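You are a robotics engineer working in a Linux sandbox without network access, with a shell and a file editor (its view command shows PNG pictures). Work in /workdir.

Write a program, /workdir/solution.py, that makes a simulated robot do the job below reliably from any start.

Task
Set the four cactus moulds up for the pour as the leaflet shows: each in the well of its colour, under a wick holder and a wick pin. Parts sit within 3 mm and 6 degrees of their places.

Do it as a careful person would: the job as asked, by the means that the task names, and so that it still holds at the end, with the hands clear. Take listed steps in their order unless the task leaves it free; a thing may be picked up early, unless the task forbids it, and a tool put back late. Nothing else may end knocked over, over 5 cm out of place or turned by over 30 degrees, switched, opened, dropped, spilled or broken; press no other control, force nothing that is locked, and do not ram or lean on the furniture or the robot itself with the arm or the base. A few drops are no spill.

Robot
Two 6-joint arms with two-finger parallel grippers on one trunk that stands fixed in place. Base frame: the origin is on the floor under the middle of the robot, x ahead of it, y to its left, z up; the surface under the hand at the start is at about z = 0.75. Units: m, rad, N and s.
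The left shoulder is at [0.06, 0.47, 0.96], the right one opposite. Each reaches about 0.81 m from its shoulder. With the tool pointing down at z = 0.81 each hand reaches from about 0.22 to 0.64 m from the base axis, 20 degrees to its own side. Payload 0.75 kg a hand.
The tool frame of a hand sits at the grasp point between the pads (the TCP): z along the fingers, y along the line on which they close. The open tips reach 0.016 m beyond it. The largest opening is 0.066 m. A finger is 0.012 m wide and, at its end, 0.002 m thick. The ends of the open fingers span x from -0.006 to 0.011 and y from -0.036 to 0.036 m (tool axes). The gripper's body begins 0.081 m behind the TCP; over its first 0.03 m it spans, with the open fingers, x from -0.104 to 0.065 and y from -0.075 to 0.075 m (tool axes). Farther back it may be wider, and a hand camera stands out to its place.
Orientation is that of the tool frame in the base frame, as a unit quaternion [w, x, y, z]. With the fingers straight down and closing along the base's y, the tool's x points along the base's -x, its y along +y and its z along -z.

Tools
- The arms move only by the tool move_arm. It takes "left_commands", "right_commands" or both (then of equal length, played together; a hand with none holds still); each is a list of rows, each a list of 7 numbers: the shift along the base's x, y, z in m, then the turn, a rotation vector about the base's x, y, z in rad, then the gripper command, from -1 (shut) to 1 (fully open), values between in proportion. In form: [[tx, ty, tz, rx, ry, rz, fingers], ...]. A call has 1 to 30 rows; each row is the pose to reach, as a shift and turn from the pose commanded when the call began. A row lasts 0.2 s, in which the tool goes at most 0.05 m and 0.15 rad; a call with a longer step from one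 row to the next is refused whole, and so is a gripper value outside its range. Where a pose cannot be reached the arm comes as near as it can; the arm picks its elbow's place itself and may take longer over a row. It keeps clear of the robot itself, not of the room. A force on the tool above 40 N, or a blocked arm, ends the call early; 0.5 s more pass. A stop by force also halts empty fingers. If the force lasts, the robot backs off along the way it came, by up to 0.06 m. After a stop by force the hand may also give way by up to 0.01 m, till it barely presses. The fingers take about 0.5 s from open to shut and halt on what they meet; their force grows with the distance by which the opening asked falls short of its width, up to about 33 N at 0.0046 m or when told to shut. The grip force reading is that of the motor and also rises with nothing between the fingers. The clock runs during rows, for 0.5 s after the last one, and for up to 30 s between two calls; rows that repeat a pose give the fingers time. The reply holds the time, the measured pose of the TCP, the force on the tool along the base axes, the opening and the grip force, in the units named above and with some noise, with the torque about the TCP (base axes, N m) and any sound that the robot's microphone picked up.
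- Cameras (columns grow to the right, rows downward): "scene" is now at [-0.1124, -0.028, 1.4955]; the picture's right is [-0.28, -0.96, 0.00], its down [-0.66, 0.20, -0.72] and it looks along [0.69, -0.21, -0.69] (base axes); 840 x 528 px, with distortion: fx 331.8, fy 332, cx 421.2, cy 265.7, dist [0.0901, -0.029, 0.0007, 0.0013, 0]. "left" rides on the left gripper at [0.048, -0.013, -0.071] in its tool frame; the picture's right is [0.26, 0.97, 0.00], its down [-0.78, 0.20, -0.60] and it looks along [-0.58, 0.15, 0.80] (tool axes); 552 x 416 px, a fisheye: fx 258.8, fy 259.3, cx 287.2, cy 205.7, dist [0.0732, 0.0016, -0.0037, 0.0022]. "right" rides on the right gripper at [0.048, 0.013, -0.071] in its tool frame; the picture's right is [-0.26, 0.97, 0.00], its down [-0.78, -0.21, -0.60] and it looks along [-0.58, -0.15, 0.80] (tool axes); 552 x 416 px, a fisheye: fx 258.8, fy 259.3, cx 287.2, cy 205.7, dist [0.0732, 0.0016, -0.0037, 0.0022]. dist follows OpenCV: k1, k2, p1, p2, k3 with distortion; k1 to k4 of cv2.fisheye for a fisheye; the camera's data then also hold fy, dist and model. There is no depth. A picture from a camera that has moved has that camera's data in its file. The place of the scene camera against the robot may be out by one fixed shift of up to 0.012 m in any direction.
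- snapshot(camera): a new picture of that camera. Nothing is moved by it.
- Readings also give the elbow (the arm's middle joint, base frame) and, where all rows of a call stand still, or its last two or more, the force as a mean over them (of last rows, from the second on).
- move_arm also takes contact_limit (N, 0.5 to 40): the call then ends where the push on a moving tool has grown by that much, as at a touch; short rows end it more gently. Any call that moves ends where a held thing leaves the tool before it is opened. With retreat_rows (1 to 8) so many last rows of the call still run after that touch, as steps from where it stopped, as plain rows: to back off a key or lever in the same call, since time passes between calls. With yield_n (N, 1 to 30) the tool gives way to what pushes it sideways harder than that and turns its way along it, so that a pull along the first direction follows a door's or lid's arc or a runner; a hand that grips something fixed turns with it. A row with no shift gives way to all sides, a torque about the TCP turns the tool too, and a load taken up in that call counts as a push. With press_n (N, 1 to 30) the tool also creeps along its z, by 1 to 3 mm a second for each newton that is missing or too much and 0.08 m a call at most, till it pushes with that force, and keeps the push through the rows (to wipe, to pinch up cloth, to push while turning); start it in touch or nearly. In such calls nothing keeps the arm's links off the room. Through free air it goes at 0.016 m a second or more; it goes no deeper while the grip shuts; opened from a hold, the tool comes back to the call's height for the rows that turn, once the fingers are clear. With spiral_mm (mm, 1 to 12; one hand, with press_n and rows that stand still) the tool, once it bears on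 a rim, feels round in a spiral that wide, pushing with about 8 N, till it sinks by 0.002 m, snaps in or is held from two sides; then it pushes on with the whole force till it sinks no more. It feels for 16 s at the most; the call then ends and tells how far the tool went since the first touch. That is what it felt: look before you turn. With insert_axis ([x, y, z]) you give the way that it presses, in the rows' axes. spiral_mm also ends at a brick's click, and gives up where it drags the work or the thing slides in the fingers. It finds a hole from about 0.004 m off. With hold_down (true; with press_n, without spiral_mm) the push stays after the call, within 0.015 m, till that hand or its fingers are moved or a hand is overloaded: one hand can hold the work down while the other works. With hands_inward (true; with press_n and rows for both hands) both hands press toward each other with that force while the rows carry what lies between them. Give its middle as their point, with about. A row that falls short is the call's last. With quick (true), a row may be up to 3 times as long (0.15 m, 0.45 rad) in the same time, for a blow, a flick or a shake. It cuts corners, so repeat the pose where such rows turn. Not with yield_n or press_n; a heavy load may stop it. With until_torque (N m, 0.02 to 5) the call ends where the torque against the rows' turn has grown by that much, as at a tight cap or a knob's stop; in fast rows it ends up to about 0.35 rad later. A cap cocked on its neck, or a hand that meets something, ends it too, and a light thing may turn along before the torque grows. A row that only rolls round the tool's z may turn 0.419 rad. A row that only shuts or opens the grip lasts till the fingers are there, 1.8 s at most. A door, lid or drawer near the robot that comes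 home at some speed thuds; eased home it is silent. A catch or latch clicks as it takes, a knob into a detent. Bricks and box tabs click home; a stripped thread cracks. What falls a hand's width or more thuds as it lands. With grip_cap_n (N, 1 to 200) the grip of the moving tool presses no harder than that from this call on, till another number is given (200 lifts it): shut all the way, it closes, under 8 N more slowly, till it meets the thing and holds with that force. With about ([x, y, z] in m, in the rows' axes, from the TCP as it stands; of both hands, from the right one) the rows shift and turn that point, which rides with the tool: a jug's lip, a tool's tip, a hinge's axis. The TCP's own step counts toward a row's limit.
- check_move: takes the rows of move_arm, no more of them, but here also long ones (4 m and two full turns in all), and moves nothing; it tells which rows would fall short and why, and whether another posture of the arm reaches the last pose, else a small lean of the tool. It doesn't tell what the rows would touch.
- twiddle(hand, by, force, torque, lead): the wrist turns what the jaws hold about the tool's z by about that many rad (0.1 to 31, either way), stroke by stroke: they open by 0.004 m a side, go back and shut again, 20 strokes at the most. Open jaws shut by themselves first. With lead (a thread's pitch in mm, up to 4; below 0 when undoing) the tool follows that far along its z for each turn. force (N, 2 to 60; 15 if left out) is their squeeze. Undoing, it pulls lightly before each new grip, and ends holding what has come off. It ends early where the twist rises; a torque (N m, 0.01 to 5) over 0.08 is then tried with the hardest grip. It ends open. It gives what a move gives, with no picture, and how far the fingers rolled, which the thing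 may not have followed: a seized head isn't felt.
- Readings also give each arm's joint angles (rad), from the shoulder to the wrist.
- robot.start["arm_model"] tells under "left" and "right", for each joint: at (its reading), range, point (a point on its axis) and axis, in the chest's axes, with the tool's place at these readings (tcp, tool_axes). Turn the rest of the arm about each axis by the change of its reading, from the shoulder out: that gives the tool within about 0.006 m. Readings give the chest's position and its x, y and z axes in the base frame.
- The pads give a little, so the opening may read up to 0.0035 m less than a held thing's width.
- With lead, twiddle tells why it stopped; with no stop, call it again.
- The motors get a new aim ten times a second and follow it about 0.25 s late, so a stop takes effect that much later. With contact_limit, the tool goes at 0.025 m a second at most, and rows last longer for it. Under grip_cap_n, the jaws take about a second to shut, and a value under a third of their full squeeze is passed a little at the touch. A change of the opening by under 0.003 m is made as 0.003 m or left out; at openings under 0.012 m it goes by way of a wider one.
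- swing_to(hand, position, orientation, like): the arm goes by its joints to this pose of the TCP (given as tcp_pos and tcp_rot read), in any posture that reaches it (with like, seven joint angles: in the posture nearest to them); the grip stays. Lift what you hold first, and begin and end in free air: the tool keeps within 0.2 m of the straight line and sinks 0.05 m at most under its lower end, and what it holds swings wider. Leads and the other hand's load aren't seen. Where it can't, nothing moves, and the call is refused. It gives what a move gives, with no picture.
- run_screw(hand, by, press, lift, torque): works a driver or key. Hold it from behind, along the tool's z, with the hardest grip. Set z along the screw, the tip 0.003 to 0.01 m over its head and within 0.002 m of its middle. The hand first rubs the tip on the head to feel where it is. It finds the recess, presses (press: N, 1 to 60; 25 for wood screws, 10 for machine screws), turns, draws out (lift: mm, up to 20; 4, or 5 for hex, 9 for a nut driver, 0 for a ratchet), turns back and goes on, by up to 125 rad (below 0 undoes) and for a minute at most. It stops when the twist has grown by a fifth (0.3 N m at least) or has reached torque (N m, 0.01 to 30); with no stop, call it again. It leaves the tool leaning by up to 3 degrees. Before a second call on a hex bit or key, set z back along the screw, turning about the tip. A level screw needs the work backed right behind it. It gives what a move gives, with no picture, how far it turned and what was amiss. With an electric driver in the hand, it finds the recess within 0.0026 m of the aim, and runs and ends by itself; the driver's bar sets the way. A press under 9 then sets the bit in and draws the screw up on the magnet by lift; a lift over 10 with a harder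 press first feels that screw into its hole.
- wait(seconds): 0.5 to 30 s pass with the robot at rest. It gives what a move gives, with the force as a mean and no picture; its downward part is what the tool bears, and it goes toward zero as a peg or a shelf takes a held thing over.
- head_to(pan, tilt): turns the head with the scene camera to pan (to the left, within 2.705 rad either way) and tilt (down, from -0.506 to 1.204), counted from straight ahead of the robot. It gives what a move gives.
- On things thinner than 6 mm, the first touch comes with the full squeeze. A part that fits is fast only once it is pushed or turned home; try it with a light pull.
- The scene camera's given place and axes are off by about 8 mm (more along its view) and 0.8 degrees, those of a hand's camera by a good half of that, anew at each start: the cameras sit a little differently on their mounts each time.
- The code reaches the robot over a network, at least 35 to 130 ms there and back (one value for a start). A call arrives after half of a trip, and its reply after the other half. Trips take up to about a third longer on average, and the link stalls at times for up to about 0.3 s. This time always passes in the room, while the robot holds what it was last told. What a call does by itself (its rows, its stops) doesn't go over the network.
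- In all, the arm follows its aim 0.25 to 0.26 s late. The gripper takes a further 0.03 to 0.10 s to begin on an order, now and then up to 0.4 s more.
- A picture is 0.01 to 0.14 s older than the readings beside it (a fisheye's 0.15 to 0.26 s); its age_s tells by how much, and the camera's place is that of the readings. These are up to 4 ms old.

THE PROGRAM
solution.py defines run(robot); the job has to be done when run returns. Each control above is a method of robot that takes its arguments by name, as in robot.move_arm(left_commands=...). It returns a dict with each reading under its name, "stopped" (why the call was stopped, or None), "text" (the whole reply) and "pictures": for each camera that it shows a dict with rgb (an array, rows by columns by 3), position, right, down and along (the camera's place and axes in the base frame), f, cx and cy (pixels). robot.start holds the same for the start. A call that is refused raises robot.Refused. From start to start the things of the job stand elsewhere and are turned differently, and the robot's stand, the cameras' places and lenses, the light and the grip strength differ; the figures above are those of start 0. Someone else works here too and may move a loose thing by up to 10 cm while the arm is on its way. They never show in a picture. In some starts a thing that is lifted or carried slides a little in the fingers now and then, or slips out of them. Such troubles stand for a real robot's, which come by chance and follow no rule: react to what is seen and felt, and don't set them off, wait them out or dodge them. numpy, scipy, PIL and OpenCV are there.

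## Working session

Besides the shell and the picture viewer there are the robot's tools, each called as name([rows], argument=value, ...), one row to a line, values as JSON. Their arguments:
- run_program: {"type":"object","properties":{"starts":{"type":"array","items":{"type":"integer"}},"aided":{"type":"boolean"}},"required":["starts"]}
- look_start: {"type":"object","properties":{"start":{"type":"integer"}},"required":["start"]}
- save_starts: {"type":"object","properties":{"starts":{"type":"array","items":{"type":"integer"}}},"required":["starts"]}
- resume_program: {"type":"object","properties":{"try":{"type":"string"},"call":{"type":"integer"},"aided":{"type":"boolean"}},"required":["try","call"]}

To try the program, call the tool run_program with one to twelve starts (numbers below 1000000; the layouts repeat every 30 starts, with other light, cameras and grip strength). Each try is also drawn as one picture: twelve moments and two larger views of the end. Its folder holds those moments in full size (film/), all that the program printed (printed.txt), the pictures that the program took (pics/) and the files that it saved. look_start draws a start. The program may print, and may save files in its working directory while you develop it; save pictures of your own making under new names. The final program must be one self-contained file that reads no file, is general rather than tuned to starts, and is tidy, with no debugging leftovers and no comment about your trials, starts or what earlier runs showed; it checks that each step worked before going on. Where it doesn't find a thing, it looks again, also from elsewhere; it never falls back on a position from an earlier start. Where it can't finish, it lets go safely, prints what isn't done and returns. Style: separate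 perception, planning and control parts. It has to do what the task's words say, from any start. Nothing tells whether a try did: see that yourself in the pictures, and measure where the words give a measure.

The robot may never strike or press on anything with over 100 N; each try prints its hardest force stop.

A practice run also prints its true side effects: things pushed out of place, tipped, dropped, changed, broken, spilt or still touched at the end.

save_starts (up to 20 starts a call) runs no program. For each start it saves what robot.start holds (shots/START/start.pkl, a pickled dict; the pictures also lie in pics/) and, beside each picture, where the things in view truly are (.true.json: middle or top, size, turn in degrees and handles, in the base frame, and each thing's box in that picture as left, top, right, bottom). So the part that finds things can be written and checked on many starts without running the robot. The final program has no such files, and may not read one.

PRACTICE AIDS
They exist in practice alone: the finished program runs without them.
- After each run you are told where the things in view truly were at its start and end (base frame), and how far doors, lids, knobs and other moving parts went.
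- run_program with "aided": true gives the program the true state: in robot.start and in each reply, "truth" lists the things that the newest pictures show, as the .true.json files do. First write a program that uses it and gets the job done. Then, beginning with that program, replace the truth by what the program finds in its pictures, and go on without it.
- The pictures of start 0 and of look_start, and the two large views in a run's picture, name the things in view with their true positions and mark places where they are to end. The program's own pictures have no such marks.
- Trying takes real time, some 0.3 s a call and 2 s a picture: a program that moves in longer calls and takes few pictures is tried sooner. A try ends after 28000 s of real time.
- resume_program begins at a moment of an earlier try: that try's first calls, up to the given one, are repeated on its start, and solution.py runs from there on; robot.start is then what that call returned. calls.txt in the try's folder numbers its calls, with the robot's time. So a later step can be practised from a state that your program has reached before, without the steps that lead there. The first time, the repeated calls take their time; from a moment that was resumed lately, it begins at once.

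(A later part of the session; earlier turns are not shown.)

```bash
cd /workdir; ls; ls src dev; wc -l src/*; cat dev/build.sh; ls runs | tail -30
```

```text
dev
pics
runs
shots
solution.py
src
start0
v
dev:
an.py
base.py
bl.py
build.sh
cal0.py
cal1.pkl
cal1.py
cal2.pkl
cal2.py
ctl_an.py
ctl_an2.py
drops.py
ed.py
edges.py
err1.py
err2.py
exp_ctl.py
exp_sk.py
exp_sk2.py
exp_st.py
fing.pkl
fing0.py
fing1.pkl
fing1.py
fr1.py
fr2.py
fr3.py
fr4.py
hold2.py
hold3.py
hook.py
hz.py
joint.py
kin.py
lib.py
mb1.py
mont.py
mp0.py
mp1.py
mp2.py
multi.py
pc.py
pin1.py
pin2.py
pin3.py
plate.py
plot.py
rawp.py
rect0.py
reload.py
sk_an.py
sk_an2.py
src_old
st_an.py
st_an2.py
t0.py
t1.py
t2.py
t3.py
t4.py
t5.py
t6.py
t7.py
t8.py
t9.py
vis.py
x1.py
x2.py
x3.py
zoom.py

src:
00_geometry.py
10_shapes.py
20_fitting.py
30_locating.py
35_eyes.py
40_kinematics.py
45_planning.py
50_control.py
60_job.py
   105 src/00_geometry.py
   320 src/10_shapes.py
   327 src/20_fitting.py
   404 src/30_locating.py
   169 src/35_eyes.py
    66 src/40_kinematics.py
   212 src/45_planning.py
   153 src/50_control.py
   370 src/60_job.py
  2126 total
#!/bin/bash
cd /workdir; cat src/*.py "$@" > solution.py; python3 -c "import ast;ast.parse(open('solution.py').read())"; wc -l solution.py
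016_start27
016_start28
017_start0
017_start1
017_start10
017_start3
017_start4
017_start6
018_start35
018_start36
018_start37
018_start47
019_start101
019_start112
020_start112
021_start35
021_start37
021_start47
022_start134
022_start142
022_start145
023_start134
023_start142
024_start38
024_start41
024_start58
025_start33
025_start38
025_start44
025_start55
```

```bash
cd /workdir; cat src/60_job*
```

```text
# ============================================================================= the job

class Job:
    HEAD_POSES = ((-0.15, 0.95), (0.3, 0.85), (-0.6, 0.85))     # pan and tilt
    PREPARATIONS, LEGS_PER_SEAT, INSPECTIONS, APPROACHES, SEARCHES = 3, 14, 5, 10, 3

    def __init__(self, robot):
        self.robot, self.scene = robot, Scene()
        self.eyes = Eyes(robot, self.scene)
        self.arms = [Arm(robot, side) for side in ("left", "right")]
        self.busy = None            # the arm that is out over the board
        self.last = None            # the part that was handled last
        self.searches = Counter()   # how often each lost part has been searched for in vain
        self.ready = False          # whether the kit is found and the arms are calibrated
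        self.upset = False          # whether the last step went wrong

    @property
    def load(self):
        return self.busy and self.busy.load

    # ---- getting about

    def park_pose(self, arm):
        return pose(DOWN, [0.3, np.copysign(0.52, arm.kinematics.shoulder[1]), 1.03])

    def use(self, arm):
        """Makes room for this arm."""
        if self.busy is not arm:
            self.park()
        self.busy = arm

    def park(self):
        """Draws the busy arm back; with a part in its hand it remains the busy one."""
        if self.busy:
            self.travel(self.busy, self.park_pose(self.busy))
            self.busy.swing(self.park_pose(self.busy))
            self.busy = self.busy if self.load else None

    def travel(self, arm, goal):
        for run in plan_route(self.scene, arm, goal):
            if len(run) > 1 or np.linalg.norm((run[0] - arm.tool)[:3, 3]) > 4 * MM:
                arm.follow(run)

    def go_to_see(self, point, distance, unlike=()):
        """Brings the hand that suits best to where it sees this point; gives its arm, or None if neither can."""
        views = [(*plan_view(self.scene, arm, point, distance, unlike), arm) for arm in self.arms]
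        tool, cost, arm = min(views, key=lambda view: view[1] - (view[2] is self.busy))
        if not np.isfinite(cost):
            return None
        self.use(arm)
        self.travel(arm, tool)
        arm.open(Fingers.WIDEST)
        return arm

    # ---- looking

    def look(self, arm, expected=None):
        """A look with a hand's camera, which has to show the kit, and the expected part, where they are believed to be."""
        sight = self.eyes.look(arm) or self.eyes.look(arm)
        if sight is None or self.scene.stand in sight.absent:
            raise Mishap(f"the {arm.side} camera doesn't show the kit where it should be")
        missed = [body for body in self.scene.parts if body in sight.absent or body is expected and sight.shares.get(body, 0) < 0.5]
        for part in missed:
            self.scene.lose(part)
        if missed:
            raise Mishap("a part isn't where it was")
        return sight

    def wide_sights(self, part):
        """Looks in which a lost part may show: at its last place, from the head, then all over the board and round it."""
        points = list(flat_grid(self.scene.board.at, (0.07, 0.4), 0.133))
        if part.at is not None:
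            last = transform(part.at, part.shape.middle)
            points = [last, None] + sorted(points, key=lambda point: np.linalg.norm(point - last))
        for point in points:
            if point is None:
                self.park()
                sight = self.eyes.survey()
            else:
                arm = self.go_to_see(point, 0.22)
                sight = arm and self.eyes.look(arm)
            if sight:
                yield sight

    def examine(self, part, point):
        """Looks at a point from close by and from two sides; tells whether that has found a lost part."""
        sights = []
        for _ in range(2):
            arm = self.go_to_see(point, 0.16, [sight.camera[:3, 3] for sight in sights])
            if arm is None:
                return False
            sights.append(self.look(arm))
        return self.scene.find(part, sights)

    def search(self, part):
        """Searches for a lost part till a close look has found it, or there is nowhere else to look."""
        tried = []
        for sight in self.wide_sights(part):
            for point in self.scene.hints(part, sight):
                if all(np.linalg.norm(point - other) > 25 * MM for other in tried):
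                    tried.append(point)
                    if self.examine(part, point):
                        self.searches[part] = 0
                        return self.scene.accept(part)
        self.searches[part] += 1

    def inspect(self):
        """Looks at every well from close by, with empty hands; a part that isn't seated after all is a mishap."""
        self.set_down()
        for colour in COLOURS:
            arm = self.go_to_see(transform(self.scene.seat_pose(Seat(Holder, colour)), Z * 10 * MM), 0.15)
            if arm is not None:
                shares = self.look(arm).shares
                for seat, part in list(self.scene.seated.items()):
                    if seat.colour == colour and shares.get(part, 1) < 0.35:
                        self.scene.lose(part)
                        raise Mishap(f"the {colour} well isn't as it was left")

    # ---- getting ready

    def prepare(self):
        for arm in self.arms:
            arm.swing(self.park_pose(arm))
        self.busy = None
        for pan, tilt in self.HEAD_POSES:
            self.robot.head_to(pan=pan, tilt=tilt)
            sight = self.eyes.survey()
            if sight:
                break
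        else:
            raise Mishap("the stand isn't to be seen")
        for part in list(self.scene.lost):
            if self.scene.find(part, [sight]) and (not upright(part.at) or self.scene.accept(part)):
                self.scene.lose(part)       # such a pose has to be borne out from close by
        for arm in self.arms[::-1]:
            self.calibrate(arm)

    def calibrate(self, arm):
        """Learns afresh where the arm truly is, from a wide view of the kit."""
        self.use(arm)
        side, mount = np.sign(arm.kinematics.shoulder[1]), arm.calibration.mount
        for x, y in ((-0.06, 0.16), (-0.1, 0.1), (-0.03, 0.22), (-0.12, 0.2), (-0.04, 0.06)):
            arm.calibration = Calibration(arm.kinematics, mount)
            tool, cost = plan_view(self.scene, arm, transform(self.scene.stand.at, [x, side * y, 0.02]), 0.22)
            if np.isfinite(cost):
                self.travel(arm, tool)
                view = self.eyes.picture(arm.side)
                sight = (self.ready or self.eyes.find_mount(arm, view)) and self.eyes.look(arm, view)
                if sight and min(sight.shares.get(self.scene.stand, 0), sight.shares.get(self.scene.board, 1) + 0.1) > 0.65:
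                    return
        raise Mishap(f"the {arm.side} camera can't be matched to the kit")

    # ---- picking up

    def pick(self, part, leg):
        arm, grasp, shape, handling = leg.arm, leg.grasp, part.shape, HANDLING[type(part.shape)]
        self.use(arm)
        self.travel(arm, shifted(part.at @ grasp, Z * 45 * MM))
        arm.open(leg.opening)
        self.look(arm, part)
        if self.scene.accept(part):
            return
        arm.move(shifted(part.at @ grasp, Z * 17 * MM))
        self.look(arm, part)
        for attempt in range(4):
            arm.move(part.at @ grasp, gently=True)
            self.look(arm)
            error = (arm.tool - part.at @ grasp)[:3, 3] / (1 + 0.25 * attempt)
            if np.linalg.norm(error[:2]) < 2 * MM and abs(error[2]) < 1.4 * MM:
                break
            arm.move(shifted(part.at @ grasp, Z * 8 * MM))
        else:
            raise Mishap("the hand doesn't come to the part")
        arm.shut(handling.grip)
        if not -7 * MM < arm.width - leg.width < 3 * MM:
            arm.open(leg.opening)
            self.scene.lose(part)
            raise Mishap("the grasp missed")
        at = inverse(arm.tool) @ part.at
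        at[1, 3] -= transform(at @ grasp, Fingers.TIP)[1]       # the fingers have centred it
        arm.load, part.at = Load(part, at, arm.width), None
        if not isinstance(shape, Pin) and self.look(arm).shares[arm.load] > 0.55:
            self.eyes.gauge_load(arm, arm.load.origin)
        axis = arm.load.origin[:3, 2]
        out = axis if isinstance(shape, Pin) and 5 * DEG < angle_between(axis, Z) < 50 * DEG else Z
        arm.move(within_reach(arm, shifted(arm.tool, out * (handling.entry + 12 * MM))), gently=True, free=False)
        self.look(arm)

    def fetch(self, seat):
        """Picks up a part for this seat; gives the pose at which to put it down for another grasp, if it needs one."""
        scene = self.scene
        for part in list(scene.lost):
            needed = part in scene.suited(seat) and set(scene.suited(seat)) <= set(scene.lost)
            if self.searches[part] < (self.SEARCHES if needed else 1):
                self.search(part)
        if seat in scene.seated:
            return None
        goal = scene.seat_pose(seat)
        parts = [part for part in scene.suited(seat) if part not in scene.lost]
        for part in sorted(parts, key=lambda part: (part is not self.last, np.linalg.norm((part.at - goal)[:3, 3]))):
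            leg = plan_leg(scene, self.arms, part, goal)
            if leg is not None:
                self.last = part
                self.pick(part, leg)
                return leg.stop
        for part in parts:
            scene.lose(part)
        raise Mishap("no part for it can be found and grasped")

    # ---- putting down

    def place(self, arm, where, entry):
        """Lowers the held part to the pose where(), which it enters at that height, and lets it go.

        It goes down by stages.  Where it isn't lined up, or catches, it rises for a new approach.
        """
        load, shape = arm.load, arm.load.shape
        before, inside = HANDLING[type(shape)].play
        stages = [(entry + 3 * MM, before), (entry - 6 * MM, inside)] if entry else []

        def lower(height, play=np.inf):
            """Tells whether the part has come down to this height, lined up within play."""
            arm.move(shifted(where() @ option, Z * height) @ inverse(load.at), gently=True, free=height > entry + 2.5 * MM)
            if height < entry:
                self.scene.jostle()
            if self.look(arm).shares[load] < 0.3:
                raise Mishap("the held part doesn't show where it should")
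            sideways, upward, tilt = misfit(shape, arm.tool @ load.at, where())
            return sideways < play and upward < height + 2.7 * MM and tilt < 3 * DEG

        for attempt in range(self.APPROACHES):
            plan = plan_placing(self.scene, arm, [where()], entry)
            if plan is None:
                raise Mishap("the part has come to sit too badly in the fingers")
            _, option, gap = plan
            if attempt == 0:
                self.travel(arm, shifted(where() @ option, Z * (entry + 22 * MM)) @ inverse(load.at))
            self.look(arm)
            lower(entry + 9 * MM + gap * (not entry))
            if all(lower(height, play * (1 + 0.1 * attempt)) for height, play in stages):
                gap = (plan_placing(self.scene, arm, [where()], entry) or plan)[2]
                if lower(gap):
                    return self.release(arm, where() @ option)
            upward = misfit(shape, arm.tool @ load.at, where())[1]
            arm.move(within_reach(arm, shifted(arm.tool, Z * (entry + 16 * MM - upward))), gently=True, free=False)
        raise Mishap("the part doesn't go in")

    def release(self, arm, goal):
        """Lets the held part go over the goal pose, draws back and sees where it has come to rest."""
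        part, arm.load = arm.load.part, None
        part.at, part.doubt = goal, level_doubt(goal, [1.5, 1.5, 3], [1.5, 1.5, 1.5])
        arm.open(part.shape.WIDTH + RELEASE_ROOM)
        arm.move(within_reach(arm, shifted(arm.tool, Z * 30 * MM)), gently=True)
        sight = self.look(arm, part)
        if not self.scene.accept(part):
            self.scene.settle(part, sight)

    def set_down(self, stop=None):
        """Puts the held part down: at the stop, or else back where it was, or else on any free place."""
        arm, load, scene = self.busy, self.load, self.scene
        if load is None:
            return
        free = free_places(scene, load.shape, room(scene), rests(load.shape)[:2])
        free = sorted(free, key=lambda at: np.linalg.norm((at - arm.tool)[:2, 3]))
        back = [load.origin] if load.tries < 3 and angle_between(load.origin[:3, 2], Z) < 3 * DEG else []
        for places in ([] if stop is None else [stop], back, free[:len(free) // 4], free):
            sunk = len(places) == 1 and room(scene).depth(places[0][None], np.vstack(load.shape.pieces), 0)[0] > 5 * MM
            entry = HANDLING[type(load.shape)].entry * sunk
            plan = plan_placing(scene, arm, places, entry)
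            if plan is not None:
                return self.place(arm, lambda: plan[0], entry)
        raise Mishap("there is nowhere to put the part down")

    def let_go(self):
        """The last resort: lowers the held part to just over whatever lies under it, and opens the hand."""
        arm = self.busy
        if arm.load:
            lift = lift_needed(room(self.scene), arm.tool[None], arm.width, 2 * MM, arm.load)[0]
            arm.move(shifted(arm.tool, Z * min(lift, 0)), gently=True, free=False)
            self.give_up_load(arm)
            arm.open(Fingers.WIDEST)

    def give_up_load(self, arm):
        """Counts the part that was in this hand as lost, last seen on whatever lies under the hand."""
        part, at, arm.load = arm.load.part, arm.tool @ arm.load.at, None
        part.at = shifted(at, Z * room(self.scene).depth(at[None], part.shape.points, 0)[0])
        self.scene.lose(part)

    # ---- the whole of it

    def advance(self, seat):
        """Brings a part one leg nearer to this seat."""
        stop = None if self.load else self.fetch(seat)
        arm, entry = self.busy, HANDLING[seat.kind].entry
        if self.load:
            arm.load.tries += 1
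            if (stop is None and arm.load.tries < 3 and arm.load.part in self.scene.suited(seat)
                    and plan_placing(self.scene, arm, [self.scene.seat_pose(seat)], entry)):
                self.place(arm, lambda: self.scene.seat_pose(seat), entry)
            elif arm.load.tries < 6:
                self.set_down(stop)
            else:
                self.let_go()

    def recover(self):
        """After a mishap: draws the hand up and finds out how things stand."""
        scene, arm, sight = self.scene, self.busy, None
        scene.jostle()
        if arm:
            if arm.dropped:
                self.give_up_load(arm)
            arm.move(plan_rise(scene, arm, 0 if arm.load else 30 * MM), gently=True, free=False)
            arm.swing(arm.aim)
            if not arm.load:
                arm.open(Fingers.WIDEST)
            sight = self.eyes.look(arm)
        if sight is None or scene.stand in sight.absent:
            self.park()
            self.eyes.survey()
        if arm and sight is None:
            self.calibrate(arm)

    def attempt(self, step, *arguments):
        """Takes a step, after clearing up if the last one went wrong; tells whether it went well."""
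        try:
            if self.upset and self.ready:
                self.recover()
            self.upset = False
            step(*arguments)
        except Exception as trouble:
            print(f"{step.__name__}: {trouble}")
            self.upset = True
        return not self.upset

    def next_seat(self, legs):
        return next((seat for seat in SEATS if seat not in self.scene.seated and legs[seat] < self.LEGS_PER_SEAT
                     and all(other in self.scene.seated for other in below(seat))), None)

    def work(self):
        """Fills the seats in their order, as far as it can, and inspects them; tells whether the inspection went well."""
        self.ready = any(self.attempt(self.prepare) for _ in range(self.PREPARATIONS))
        legs = Counter()
        while self.ready and legs[None] < self.INSPECTIONS:
            seat = self.next_seat(legs)
            legs[seat] += 1
            if seat is not None:
                self.attempt(self.advance, seat)
            elif self.attempt(self.inspect) and self.next_seat(legs) is None:
                return True
        return False

    def finish(self, inspected):
        """Leaves the hands empty and clear, and tells what isn't done."""
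        for step in (self.set_down, self.set_down, self.let_go):
            if self.load:
                self.attempt(step)
        if not any(self.attempt(self.park) for _ in range(2)):
            print("not done: the hands are not drawn back")
        for seat in SEATS:
            if seat not in self.scene.seated:
                print(f"not done: the {seat.kind.__name__.lower()} at the {seat.colour} well")
        if not inspected:
            print("not done: the last check of the wells")


def run(robot):
    job = Job(robot)
    job.finish(job.work())
```

```bash
cd /workdir; cat src/30_locating*
```

```text
class Relief:
    """The height of everything on and round the board, on a grid."""
    CELL, CORNER, SIZE = 2 * MM, np.array([-0.1, -0.95]), (520, 950)

    def __init__(self, pieces, pits=()):
        grid = np.full(self.SIZE, TABLE, np.float32)
        for corners in sorted(pieces, key=lambda corners: corners[:, 2].max()) + list(pits):
            cells = np.round((corners[:, 1::-1] - self.CORNER[::-1]) / self.CELL * 16).astype(np.int32)
            cv2.fillConvexPoly(grid, cv2.convexHull(cells), float(corners[:, 2].max()), shift=4)
        self.grids = {0: grid}

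    def height(self, points, margin=0.0):
        """The greatest height within margin of each point; with a margin below zero, the least."""
        cells = round(margin / self.CELL)
        if cells not in self.grids:
            disc = cv2.getStructuringElement(cv2.MORPH_ELLIPSE, (2 * abs(cells) + 1,) * 2)
            self.grids[cells] = (cv2.dilate if cells > 0 else cv2.erode)(self.grids[0], disc)
        index = np.clip(((points[..., :2] - self.CORNER) / self.CELL + 0.5).astype(np.int32), 0, np.array(self.SIZE) - 1)
        return self.grids[cells][index[..., 0], index[..., 1]]

    def depth(self, poses, points, margin):
        """How far each pose has to rise for these points, given in its frame, to come clear."""
        placed = np.float32(points) @ np.float32(poses[:, :3, :3]).transpose(0, 2, 1) + np.float32(poses[:, None, :3, 3])
        return (self.height(placed, margin) - placed[..., 2]).max(1)


def pieces_of(bodies):
    return [transform(body.at, piece) for body in bodies for piece in body.shape.pieces]


def flat_grid(frame, half, pitch):
    """Points on a rectangle in the xy plane of a frame."""
    x, y = np.meshgrid(*(np.arange(-h, h + 1e-9, pitch) for h in half))
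    return transform(frame, np.stack([x.ravel(), y.ravel(), 0 * x.ravel()], 1))


def rests(shape):
    """The ways in which a shape can come to rest on level ground, the usual one first, each as a list of poses turned about z.

    Each pose has the shape's middle over the origin and its support at z = 0.
    """
    def poses(rotation, count=1, whole=2 * np.pi):
        T = pose(rotation, -rotation @ shape.middle * [1, 1, 0])
        T = shifted(T, -Z * transform(T, shape.points)[:, 2].min())
        return [spin(whole * k / count) @ T for k in range(count)]

    if isinstance(shape, Holder):
        return [poses(np.eye(3), 36, np.pi)]
    if isinstance(shape, Pin):
        return [poses(turn(Y * np.pi / 2), 24)]
    return [poses(np.eye(3)), poses(turn(Y * np.pi / 2), 12), poses(turn(Y * np.pi))]


def colour_miss(logs, shape):
    """How far these log colours are from the shape's own; brightness counts less than hue."""
    step = logs - log_colour(shape.colour)
    return np.linalg.norm(step - 0.6 * step.mean(-1, keepdims=True), axis=-1)


def outline_support(sight, shape, rest, places, tile):
    """How well (0 to 1) the picture shows the shape, in this rest, at each place."""
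    plain = np.eye(3) - 0.5 / 3
    expected = np.array([colour_step(shape.colour, ground) for ground in GROUNDS if ground != shape.colour]) @ plain
    support = np.zeros(len(places))
    tiles = np.unique(np.round(places / tile), axis=0, return_inverse=True)[1].ravel()
    for k in range(tiles.max() + 1):
        here = places[tiles == k]
        rim = outline(transform(rest, shape.points), sight.camera[:3, 3] - here.mean(0), 24, 0)
        probes = rim.point + np.array([-1, 1])[:, None, None] * shape.probe * rim.outward
        logs, shown = log_pixels(sight, here[:, None, None] + probes)
        inner, outer = np.moveaxis(logs, 1, 0)
        miss = np.linalg.norm(((outer - inner) @ plain)[:, :, None] - expected, axis=3) / np.linalg.norm(expected, axis=1)
        alike = np.clip(2 - colour_miss(inner, shape) / 0.35, 0, 1)
        support[tiles == k] = np.mean(np.maximum(1 - miss.min(2), 0) * alike * shown.all(1), 1)
    return support


def head_support(sight, middles):
    """How well (0 to 1) the picture shows a pin's head at each of these points: a small black spot, maybe with a gleam."""
    rays = unit(middles - sight.camera[:3, 3])
    across = unit(np.cross(rays, X))
    ring = spokes(12)[:, :2] @ np.stack([across, np.cross(rays, across)], 1)
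    logs, shown = log_pixels(sight, middles[:, None] + np.array([3, 5.8, 11.5])[:, None, None, None] * MM * ring)
    black = np.clip(2 - colour_miss(logs[:2], Pin) / 0.3, 0, 1)
    brightness = logs.max(3)
    rise = np.clip((brightness[2] - brightness[:2]) / 0.6, 0, 1)
    return np.mean((black * rise).max(0) * shown.all(0), 1)


def shaft_support(sight, middle, axes, others):
    """How much of a pin's shaft, a thin line, the picture shows for each axis through its head, less what it fails to show."""
    across = np.cross(axes, unit(middle - sight.camera[:3, 3]))
    lengths = np.arange(11, 50, 4) * MM
    stations = middle - axes[:, None] * lengths[:, None]
    logs, shown = log_pixels(sight, stations[:, :, None] + unit(across)[:, None, None] * np.linspace(-3.6, 3.6, 9)[:, None] * MM)
    profile = logs.mean(3)
    ridge = np.abs(profile - np.linspace(profile[..., 0], profile[..., -1], 9, axis=2)).max(2)
    ridge -= np.abs(profile[..., 0] - profile[..., -1]) / 2
    counts = shown.all(2) & ~covered(sight, stations, others) & (np.linalg.norm(across, axis=1)[:, None] * lengths > 10 * MM)
    return np.sum(counts * (np.clip(ridge / 0.2, 0, 1) - 0.4), 1)


def lacks_colour(sight, body, others):
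    """Whether the picture shows the place of a body, but not its colour."""
    shape = body.shape
    rim = outline(transform(body.at, shape.points), sight.camera[:3, 3], 24, 0)
    points = rim.point - shape.probe * rim.outward
    logs, shown = log_pixels(sight, points)
    shown &= ~covered(sight, points, others)
    if isinstance(shape, Pin):
        return shown.any() and head_support(sight, transform(body.at, [shape.middle]))[0] < 0.4 * shown.mean()
    return shown.sum() > 3 and np.median(colour_miss(logs[shown], shape)) > 0.75


def likeliest(sight, shape, places, share):
    """The indices of that share of these places whose pixels have most nearly the shape's colour."""
    logs, shown = log_pixels(sight, places)
    shown = np.flatnonzero(shown)
    return shown[np.argsort(colour_miss(logs[shown], shape))[:max(1, int(share * len(shown)))]]


def best_apart(scores, points, count, apart):
    """The indices of the best scores, no two with their points close together."""
    order, kept = np.argsort(np.negative(scores)), []
    while len(order) and len(kept) < count:
        kept.append(order[0])
        order = order[np.linalg.norm(points[order] - points[order[0]], axis=1) > apart]
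    return kept


def rough_rests(sight, shape, way, places, relief):
    """The few poses, of one way of resting, at which the picture looks most like the shape."""
    scores, poses = [], []
    for rest in way:
        feet = transform(rest, shape.points)
        here = places.copy()
        here[:, 2] = relief.height(places[:, None] + feet[feet[:, 2] < 1.5 * MM]).max(1)
        support = outline_support(sight, shape, rest, here, 0.4 * abs(sight.camera[2, 3] - TABLE))
        for k in np.argsort(-support)[:40]:
            if support[k] > 0.25:
                scores.append(support[k])
                poses.append(shifted(rest, here[k]))
    return [poses[k] for k in best_apart(scores, np.array([transform(at, shape.middle) for at in poses]), 6, 15 * MM)]


def rough_pins(sights, spot, others, bedrock):
    """Likely poses of a pin whose head shows near this spot in the first picture: lying level, or leaning on something."""
    ray = unit(spot - sights[0].camera[:3, 3])
    middles = spot + filled(box_corners((0, 0), 4 * MM, 4 * MM, -60 * MM, 30 * MM), (9, 9, 61)) @ towards(ray).T
    support = sum(head_support(sight, middles) for sight in sights) * (middles[:, 2] > TABLE)
    middle = middles[support >= 0.96 * support.max()].mean(0)
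    height, angle = np.linspace(-1, 1, 2500), np.arange(2500) * np.pi * (3 - np.sqrt(5))
    axes = np.stack([np.sqrt(1 - height ** 2) * np.cos(angle), np.sqrt(1 - height ** 2) * np.sin(angle), height], 1)
    axes, relief = np.vstack([spokes(180), axes]), Relief(pieces_of(others))
    shafts = middle - axes[:, None] * np.linspace(12 * MM, Pin.middle[2], 11)[:, None]
    lying = (axes[:, 2] == 0) & (middle[2] < relief.height(middle, 4 * MM) + Pin.WIDTH)
    leaning = np.any(shafts[..., 2] < relief.height(shafts, 2 * MM) + 2 * MM, 1)
    axes = axes[(lying | leaning) & np.all(shafts[..., 2] > bedrock.height(shafts, -4 * MM) - 2 * MM, 1)]
    support = sum(shaft_support(sight, middle, axes, others) for sight in sights) + 0.5 * axes[:, 2] + 1.5 * (axes[:, 2] == 0)
    return [pose(towards(axes[k]), middle - Pin.middle[2] * axes[k]) for k in best_apart(support, axes, 10, 16 * DEG)]


def rough_stands(sight, shape):
    """The few poses at which a picture from the head looks most like the stand, each the right way round by its rings."""
    def ring_miss(at):
        rings = np.array([np.mean(shape.RING) * spokes(24) + [0, y, shape.TOP] for y in shape.WELL_Y.values()])
        steps = log_pixels(sight, transform(at, rings))[0] - np.array([[log_colour(colour + " ring")] for colour in shape.WELL_Y])
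        return steps.std(2).mean()

    places = flat_grid(pose(None, (0.45, 0, BOARD)), (0.25, 0.5), 14 * MM)
    places = places[likeliest(sight, shape, places + Z * shape.TOP, 0.25)]
    angles = np.arange(-90, 90, 5) * DEG
    support = np.array([outline_support(sight, shape, spin(angle), places, 1.0) for angle in angles])
    roughs = [shifted(spin(angles[support[:, k].argmax()]), places[k]) for k in best_apart(support.max(0), places, 6, 30 * MM)]
    fits = [locate_body(sight.view, sight.camera, Body(shape, rough, spread([1, 1, 3], [14, 14, 8]))) for rough in roughs]
    best = best_apart([one.matched for one in fits], np.array([one.at[:3, 3] for one in fits]), 3, 20 * MM)
    return [min(fits[k].at, fits[k].at @ spin(np.pi), key=ring_miss) for k in best]


def levelled(at, height):
    return shifted(spin(heading(at[:3, 0])), [*at[:2, 3], height])


def level_doubt(at, turns, shifts):
    """A covariance of the pose at, from standard deviations along the base's axes."""
    return reframed(spread(turns, shifts), pose(at[:3, :3].T))


Seat = namedtuple("Seat", "kind colour")
SEATS = ([Seat(Mould, colour) for colour in COLOURS]
         + [Seat(kind, colour) for kind in (Holder, Pin) for colour in COLOURS[::-1]])      # in the leaflet's order


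def below(seat):
    """The seats at the same well that have to be filled first."""
    return [other for other in SEATS[:SEATS.index(seat)] if other.colour == seat.colour]


def misfit(shape, at, goal):
    """How far a part at this pose is from the goal pose: sideways at its worst hole or tip, upward, and in tilt."""
    points = np.array([[x, 0, 0] for x, _ in getattr(shape, "HOLES", [(0, 0)])], float)
    offsets = min((transform(at, points * sign) - transform(goal, points) for sign in (1, -1)), key=np.linalg.norm)
    return np.linalg.norm(offsets[:, :2], axis=1).max(), offsets[:, 2].mean(), angle_between(at[:3, 2], goal[:3, 2])


class Scene:
    """Where the board, the stand and the twelve parts are believed to be.

    A held part has no pose.  A lost one keeps the pose at which it was last seen, if any.
    """
    FLAT = spread([1e-3, 1e-3, 1], [8, 8, 1e-3])        # the doubt of something that stands flat, before it is fitted

    def __init__(self):
        self.board, self.stand = Body(Board(), None), Body(Stand(), None)
        self.parts = [Body(Mould(colour), None) for colour in COLOURS] + [Body(kind(), None) for kind in (Holder, Pin) for _ in COLOURS]
        self.lost = list(self.parts)
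        self.seated, self.on_stand = {}, {}             # the part in each filled seat, and its pose on the stand

    def placed(self, but=None, ghosts=False):
        return [body for body in [self.board, self.stand] + self.parts
                if body.at is not None and body is not but and (ghosts or body not in self.lost)]

    def suited(self, seat):
        """The parts that could fill this seat and are in no other."""
        return [part for part in self.parts if isinstance(part.shape, seat.kind) and part not in self.seated.values()
                and (seat.kind is not Mould or part.shape.colour == seat.colour)]

    def seat_pose(self, seat):
        well = self.stand.at @ pose(None, Y * Stand.WELL_Y[seat.colour])
        if seat.kind is Mould:
            return shifted(well, Z * Stand.WELL_FLOOR)
        if seat.kind is Holder:
            return shifted(well, Z * Stand.POST_TOP)
        holder = self.seated.get(Seat(Holder, seat.colour))
        hole = shifted(well, Z * Stand.POST_TOP) if holder is None else holder.at
        return pose(well[:3, :3], hole[:3, 3] + Z * (Holder.HEIGHT - Pin.SHAFT))

    def accept(self, part):
        """Counts a part as seated if it sits in a free seat of its own; tells whether it does."""
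        for seat in SEATS:
            if seat not in self.seated and part in self.suited(seat):
                sideways, upward, tilt = misfit(part.shape, part.at, self.seat_pose(seat))
                if sideways < 2.5 * MM and abs(upward) < 2.2 * MM and tilt < 4.5 * DEG:
                    self.seated[seat], self.on_stand[seat] = part, inverse(self.stand.at) @ part.at
        return part in self.seated.values()

    def follow_stand(self):
        """Seated parts go where the stand goes."""
        for seat, part in self.seated.items():
            part.at = self.stand.at @ self.on_stand[seat]
            part.doubt = reframed(self.stand.doubt, inverse(self.on_stand[seat])) + spread(0.3, 0.3)

    def jostle(self):
        """Allows for a touch that may have shifted the stand."""
        self.stand.doubt = self.stand.doubt + spread([0, 0, 0.4], [1.2, 1.2, 0])
        self.follow_stand()

    def unseat(self, part):
        self.seated = {seat: other for seat, other in self.seated.items() if other is not part}

    def lose(self, part):
        self.unseat(part)
        if part not in self.lost:
            self.lost.append(part)

    def find_stand(self, view, camera, doubt):
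        """Finds the stand and the board in a picture from the head; gives that camera's pose, or None."""
        def board_as_it_was(stand):
            return self.board

        def board_under(stand):
            return Body(self.board.shape, levelled(stand, BOARD) @ pose(None, np.negative(Board.STAND)), self.FLAT)

        def board_near(stand):
            anywhere = Body(self.board.shape, board_under(stand).at, spread([0.5, 0.5, 8], [45, 45, 5]))
            return Body(self.board.shape, levelled(locate_body(view, camera, anywhere).at, BOARD), self.FLAT)

        stands = rough_stands(Sight(view, camera), self.stand.shape)
        for board in [board_as_it_was] * (self.board.at is not None) + [board_under, board_near]:
            fits = [self.fit_kit(view, camera, doubt, stand, board(stand)) for stand in stands]
            fits = [kit for kit in fits if min(share_matched([one]) for one in kit.bodies[:2]) > 0.45
                    and np.linalg.norm((kit.camera - camera)[:3, 3]) < 35 * MM]
            if fits:
                kit = max(fits, key=lambda kit: sum(one.matched for one in kit.bodies))
                self.put_kit(kit.bodies[0].at, kit.bodies[1].at)
                return kit.camera
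        return None

    def fit_kit(self, view, camera, doubt, stand, board):
        """Fits the camera, a level stand near this pose with its seated parts, and this board."""
        def fitted(stand, board):
            seated = [Body(part.shape, stand @ self.on_stand[seat], self.FLAT) for seat, part in self.seated.items()]
            return locate_camera(view, camera, doubt, [Body(self.stand.shape, stand, self.FLAT), board] + seated)

        kit = fitted(levelled(stand, BOARD), board)
        if board.doubt is None or np.linalg.norm((kit.camera - camera)[:3, 3]) < 10 * MM:
            return kit
        stand, under = (levelled(camera @ inverse(kit.camera) @ one.at, BOARD) for one in kit.bodies[:2])
        return fitted(stand, Body(board.shape, under, self.FLAT))

    def put_kit(self, stand, board):
        """Gives the stand and the board these poses; the parts go along with them."""
        for part in self.parts:
            if part.at is not None:
                part.at = board @ inverse(self.board.at) @ part.at
        self.board.at, self.stand.at, self.stand.doubt = board, stand, spread([1e-3, 1e-3, 0.3], [1, 1, 1e-3])
        self.follow_stand()

    def bedrock(self):
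        """The relief of the board and the stand, with their wells and holes, which no part can sink into."""
        kit = self.board, self.stand
        return Relief(pieces_of(kit), [transform(body.at, pit) for body in kit for pit in body.shape.pits])

    def behind_twin(self, sight, kind, points):
        """Which points lie, in this picture, on a known part of this kind."""
        eye = sight.camera[:3, 3]
        return hidden(2 * points - eye, eye, [body for body in self.placed() if isinstance(body.shape, kind)])

    def open_places(self, sight, shape, relief):
        """Places on and beside the board, in plain view, at which the picture has about the shape's colour."""
        places = flat_grid(self.board.at, np.array(Board.HALF) + [0.02, 0.15], shape.probe)
        places[:, 2] = relief.height(places, 6 * MM)
        places = places[~covered(sight, places + Z * shape.WIDTH / 2, self.placed())]
        return places[likeliest(sight, shape, places + Z * shape.WIDTH / 2, 0.15)]

    def black_spots(self, sight):
        """Points at which the picture may show the head of a lost pin, likeliest first."""
        eye = sight.camera[:3, 3]
        middles = self.open_places(sight, Pin, Relief(pieces_of(self.placed()))) + Z * Pin.WIDTH / 2
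        support = head_support(sight, middles)
        best = best_apart(support, unit(middles - eye) * abs(eye[2] - BOARD), 8, 11 * MM)
        return [middles[k] for k in best if support[k] > 0.5 and not self.behind_twin(sight, Pin, middles[[k]])[0]][:3]

    def guesses(self, shape, sights):
        """Lists of bodies that a lost part may be fitted from, a list for each way of resting, the usual ones first.

        Several pictures can tell how it leans; a single one is trusted only with level rests.
        """
        holes = [transform(self.board.at, hole) - Z * Pin.SHAFT for hole in Board.BLOCK_HOLES] * isinstance(shape, Pin)
        seats = [self.seat_pose(seat) for seat in SEATS if isinstance(shape, seat.kind) and seat not in self.seated
                 and (seat.kind is not Pin or Seat(Holder, seat.colour) in self.seated)]
        usual = [Body(shape, pose(None, hole), spread([1, 1, 0.1], [2, 2, 0.3])) for hole in holes]
        usual += [Body(shape, at, spread([5, 5, 4], [2, 2, 4]) if len(sights) > 1 else spread([1, 1, 2], 1.5)) for at in seats]
        if isinstance(shape, Pin):
            yield usual
            for spot in self.black_spots(sights[0])[:2] if len(sights) > 1 else []:
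                yield [Body(shape, rough, reframed(level_doubt(rough, 5 if abs(rough[2, 2]) > 0.01 else [1.5, 1.5, 3], 1.5), pose(None, shape.middle)))
                       for rough in rough_pins(sights, spot, self.placed(), self.bedrock())]
            return
        relief = Relief(pieces_of(self.placed()))
        places = self.open_places(sights[0], shape, relief)
        places = places[~self.behind_twin(sights[0], type(shape), places + Z * shape.WIDTH / 2)]
        turns, shifts = ([9, 9, 9], [4, 4, 5]) if len(sights) > 1 else ([3, 3, 8], [4, 4, 1])
        for way in rests(shape) if len(places) else []:
            yield usual + [Body(shape, rough, level_doubt(rough, turns, shifts)) for rough in rough_rests(sights[0], shape, way, places, relief)]
            usual = []

    def sightings(self, part, sights):
        """Fits of a lost part that these pictures bear out, likeliest first."""
        shape, known, bedrock, found = part.shape, self.placed(), self.bedrock(), []
        for unusual, guesses in enumerate(self.guesses(shape, sights)):
            for guess in guesses:
                result = locate_in_all(sights, guess, known)
                if (result.matched >= max(0.5 * result.sought, 14 * len(sights))
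                        and bedrock.depth(result.at[None], np.vstack(shape.pieces), -4 * MM)[0] < 5 * MM
                        and not all(self.behind_twin(sight, type(shape), transform(result.at, [shape.middle]))[0] for sight in sights)
                        and not any(lacks_colour(sight, Body(shape, result.at), known) for sight in sights)):
                    found.append(((result.score + 0.3 * result.matched) * (0.7 if unusual else 1), result))
            found.sort(key=lambda entry: -entry[0])
            if found and share_matched([found[0][1]]) > 0.75:
                break
        return [result for _, result in found]

    def hints(self, part, sight):
        """Points at which a lost part is worth a close look, by this picture."""
        if isinstance(part.shape, Pin):
            return self.black_spots(sight)
        return [transform(result.at, part.shape.middle) for result in self.sightings(part, [sight])[:3]]

    def find(self, part, sights):
        """Gives a lost part its pose if these pictures show it; tells whether they do."""
        for result in self.sightings(part, sights)[:1]:
            part.at, part.doubt = result.at, result.doubt + level_doubt(result.at, [0.1, 0.1, 1], [2, 2, 0.1])
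            self.lost.remove(part)
            self.settle(part, sights[-1])
        return part not in self.lost

    def settle(self, part, sight):
        """Where a part seems to stand or lie level on what is under it, and the picture allows it, takes it that it does."""
        shape, known, axis = part.shape, self.placed(part), part.at[:3, 2]
        aim = max(Z, -Z, unit(axis * [1, 1, 0]), key=axis.dot)
        R = turn(np.cross(axis, aim)) @ part.at[:3, :3]
        level = pose(R, transform(part.at, shape.middle) - R @ shape.middle)
        points = transform(level, shape.points)
        feet = points[points[:, 2] < points[:, 2].min() + 0.2 * MM]
        rise = Relief(pieces_of(known)).height(feet).max() - feet[:, 2].min()
        if abs(rise) < 5 * MM and angle_between(axis, aim) < 8 * DEG:
            view, camera, others = sight.view, sight.camera, blockers_in(sight, known)
            resting = Body(shape, shifted(level, Z * rise), level_doubt(level, [0.1, 0.1, 3], [3, 3, 0.1]))
            free, held = fit(view, camera, None, [part], others, None, (1.5,)).bodies[0], fit(view, camera, None, [resting], others).bodies[0]
            if held.matched > 0.85 * free.matched:
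                part.at, part.doubt = held.at, held.doubt + level_doubt(level, [0, 0, 1], [2, 2, 0])
```

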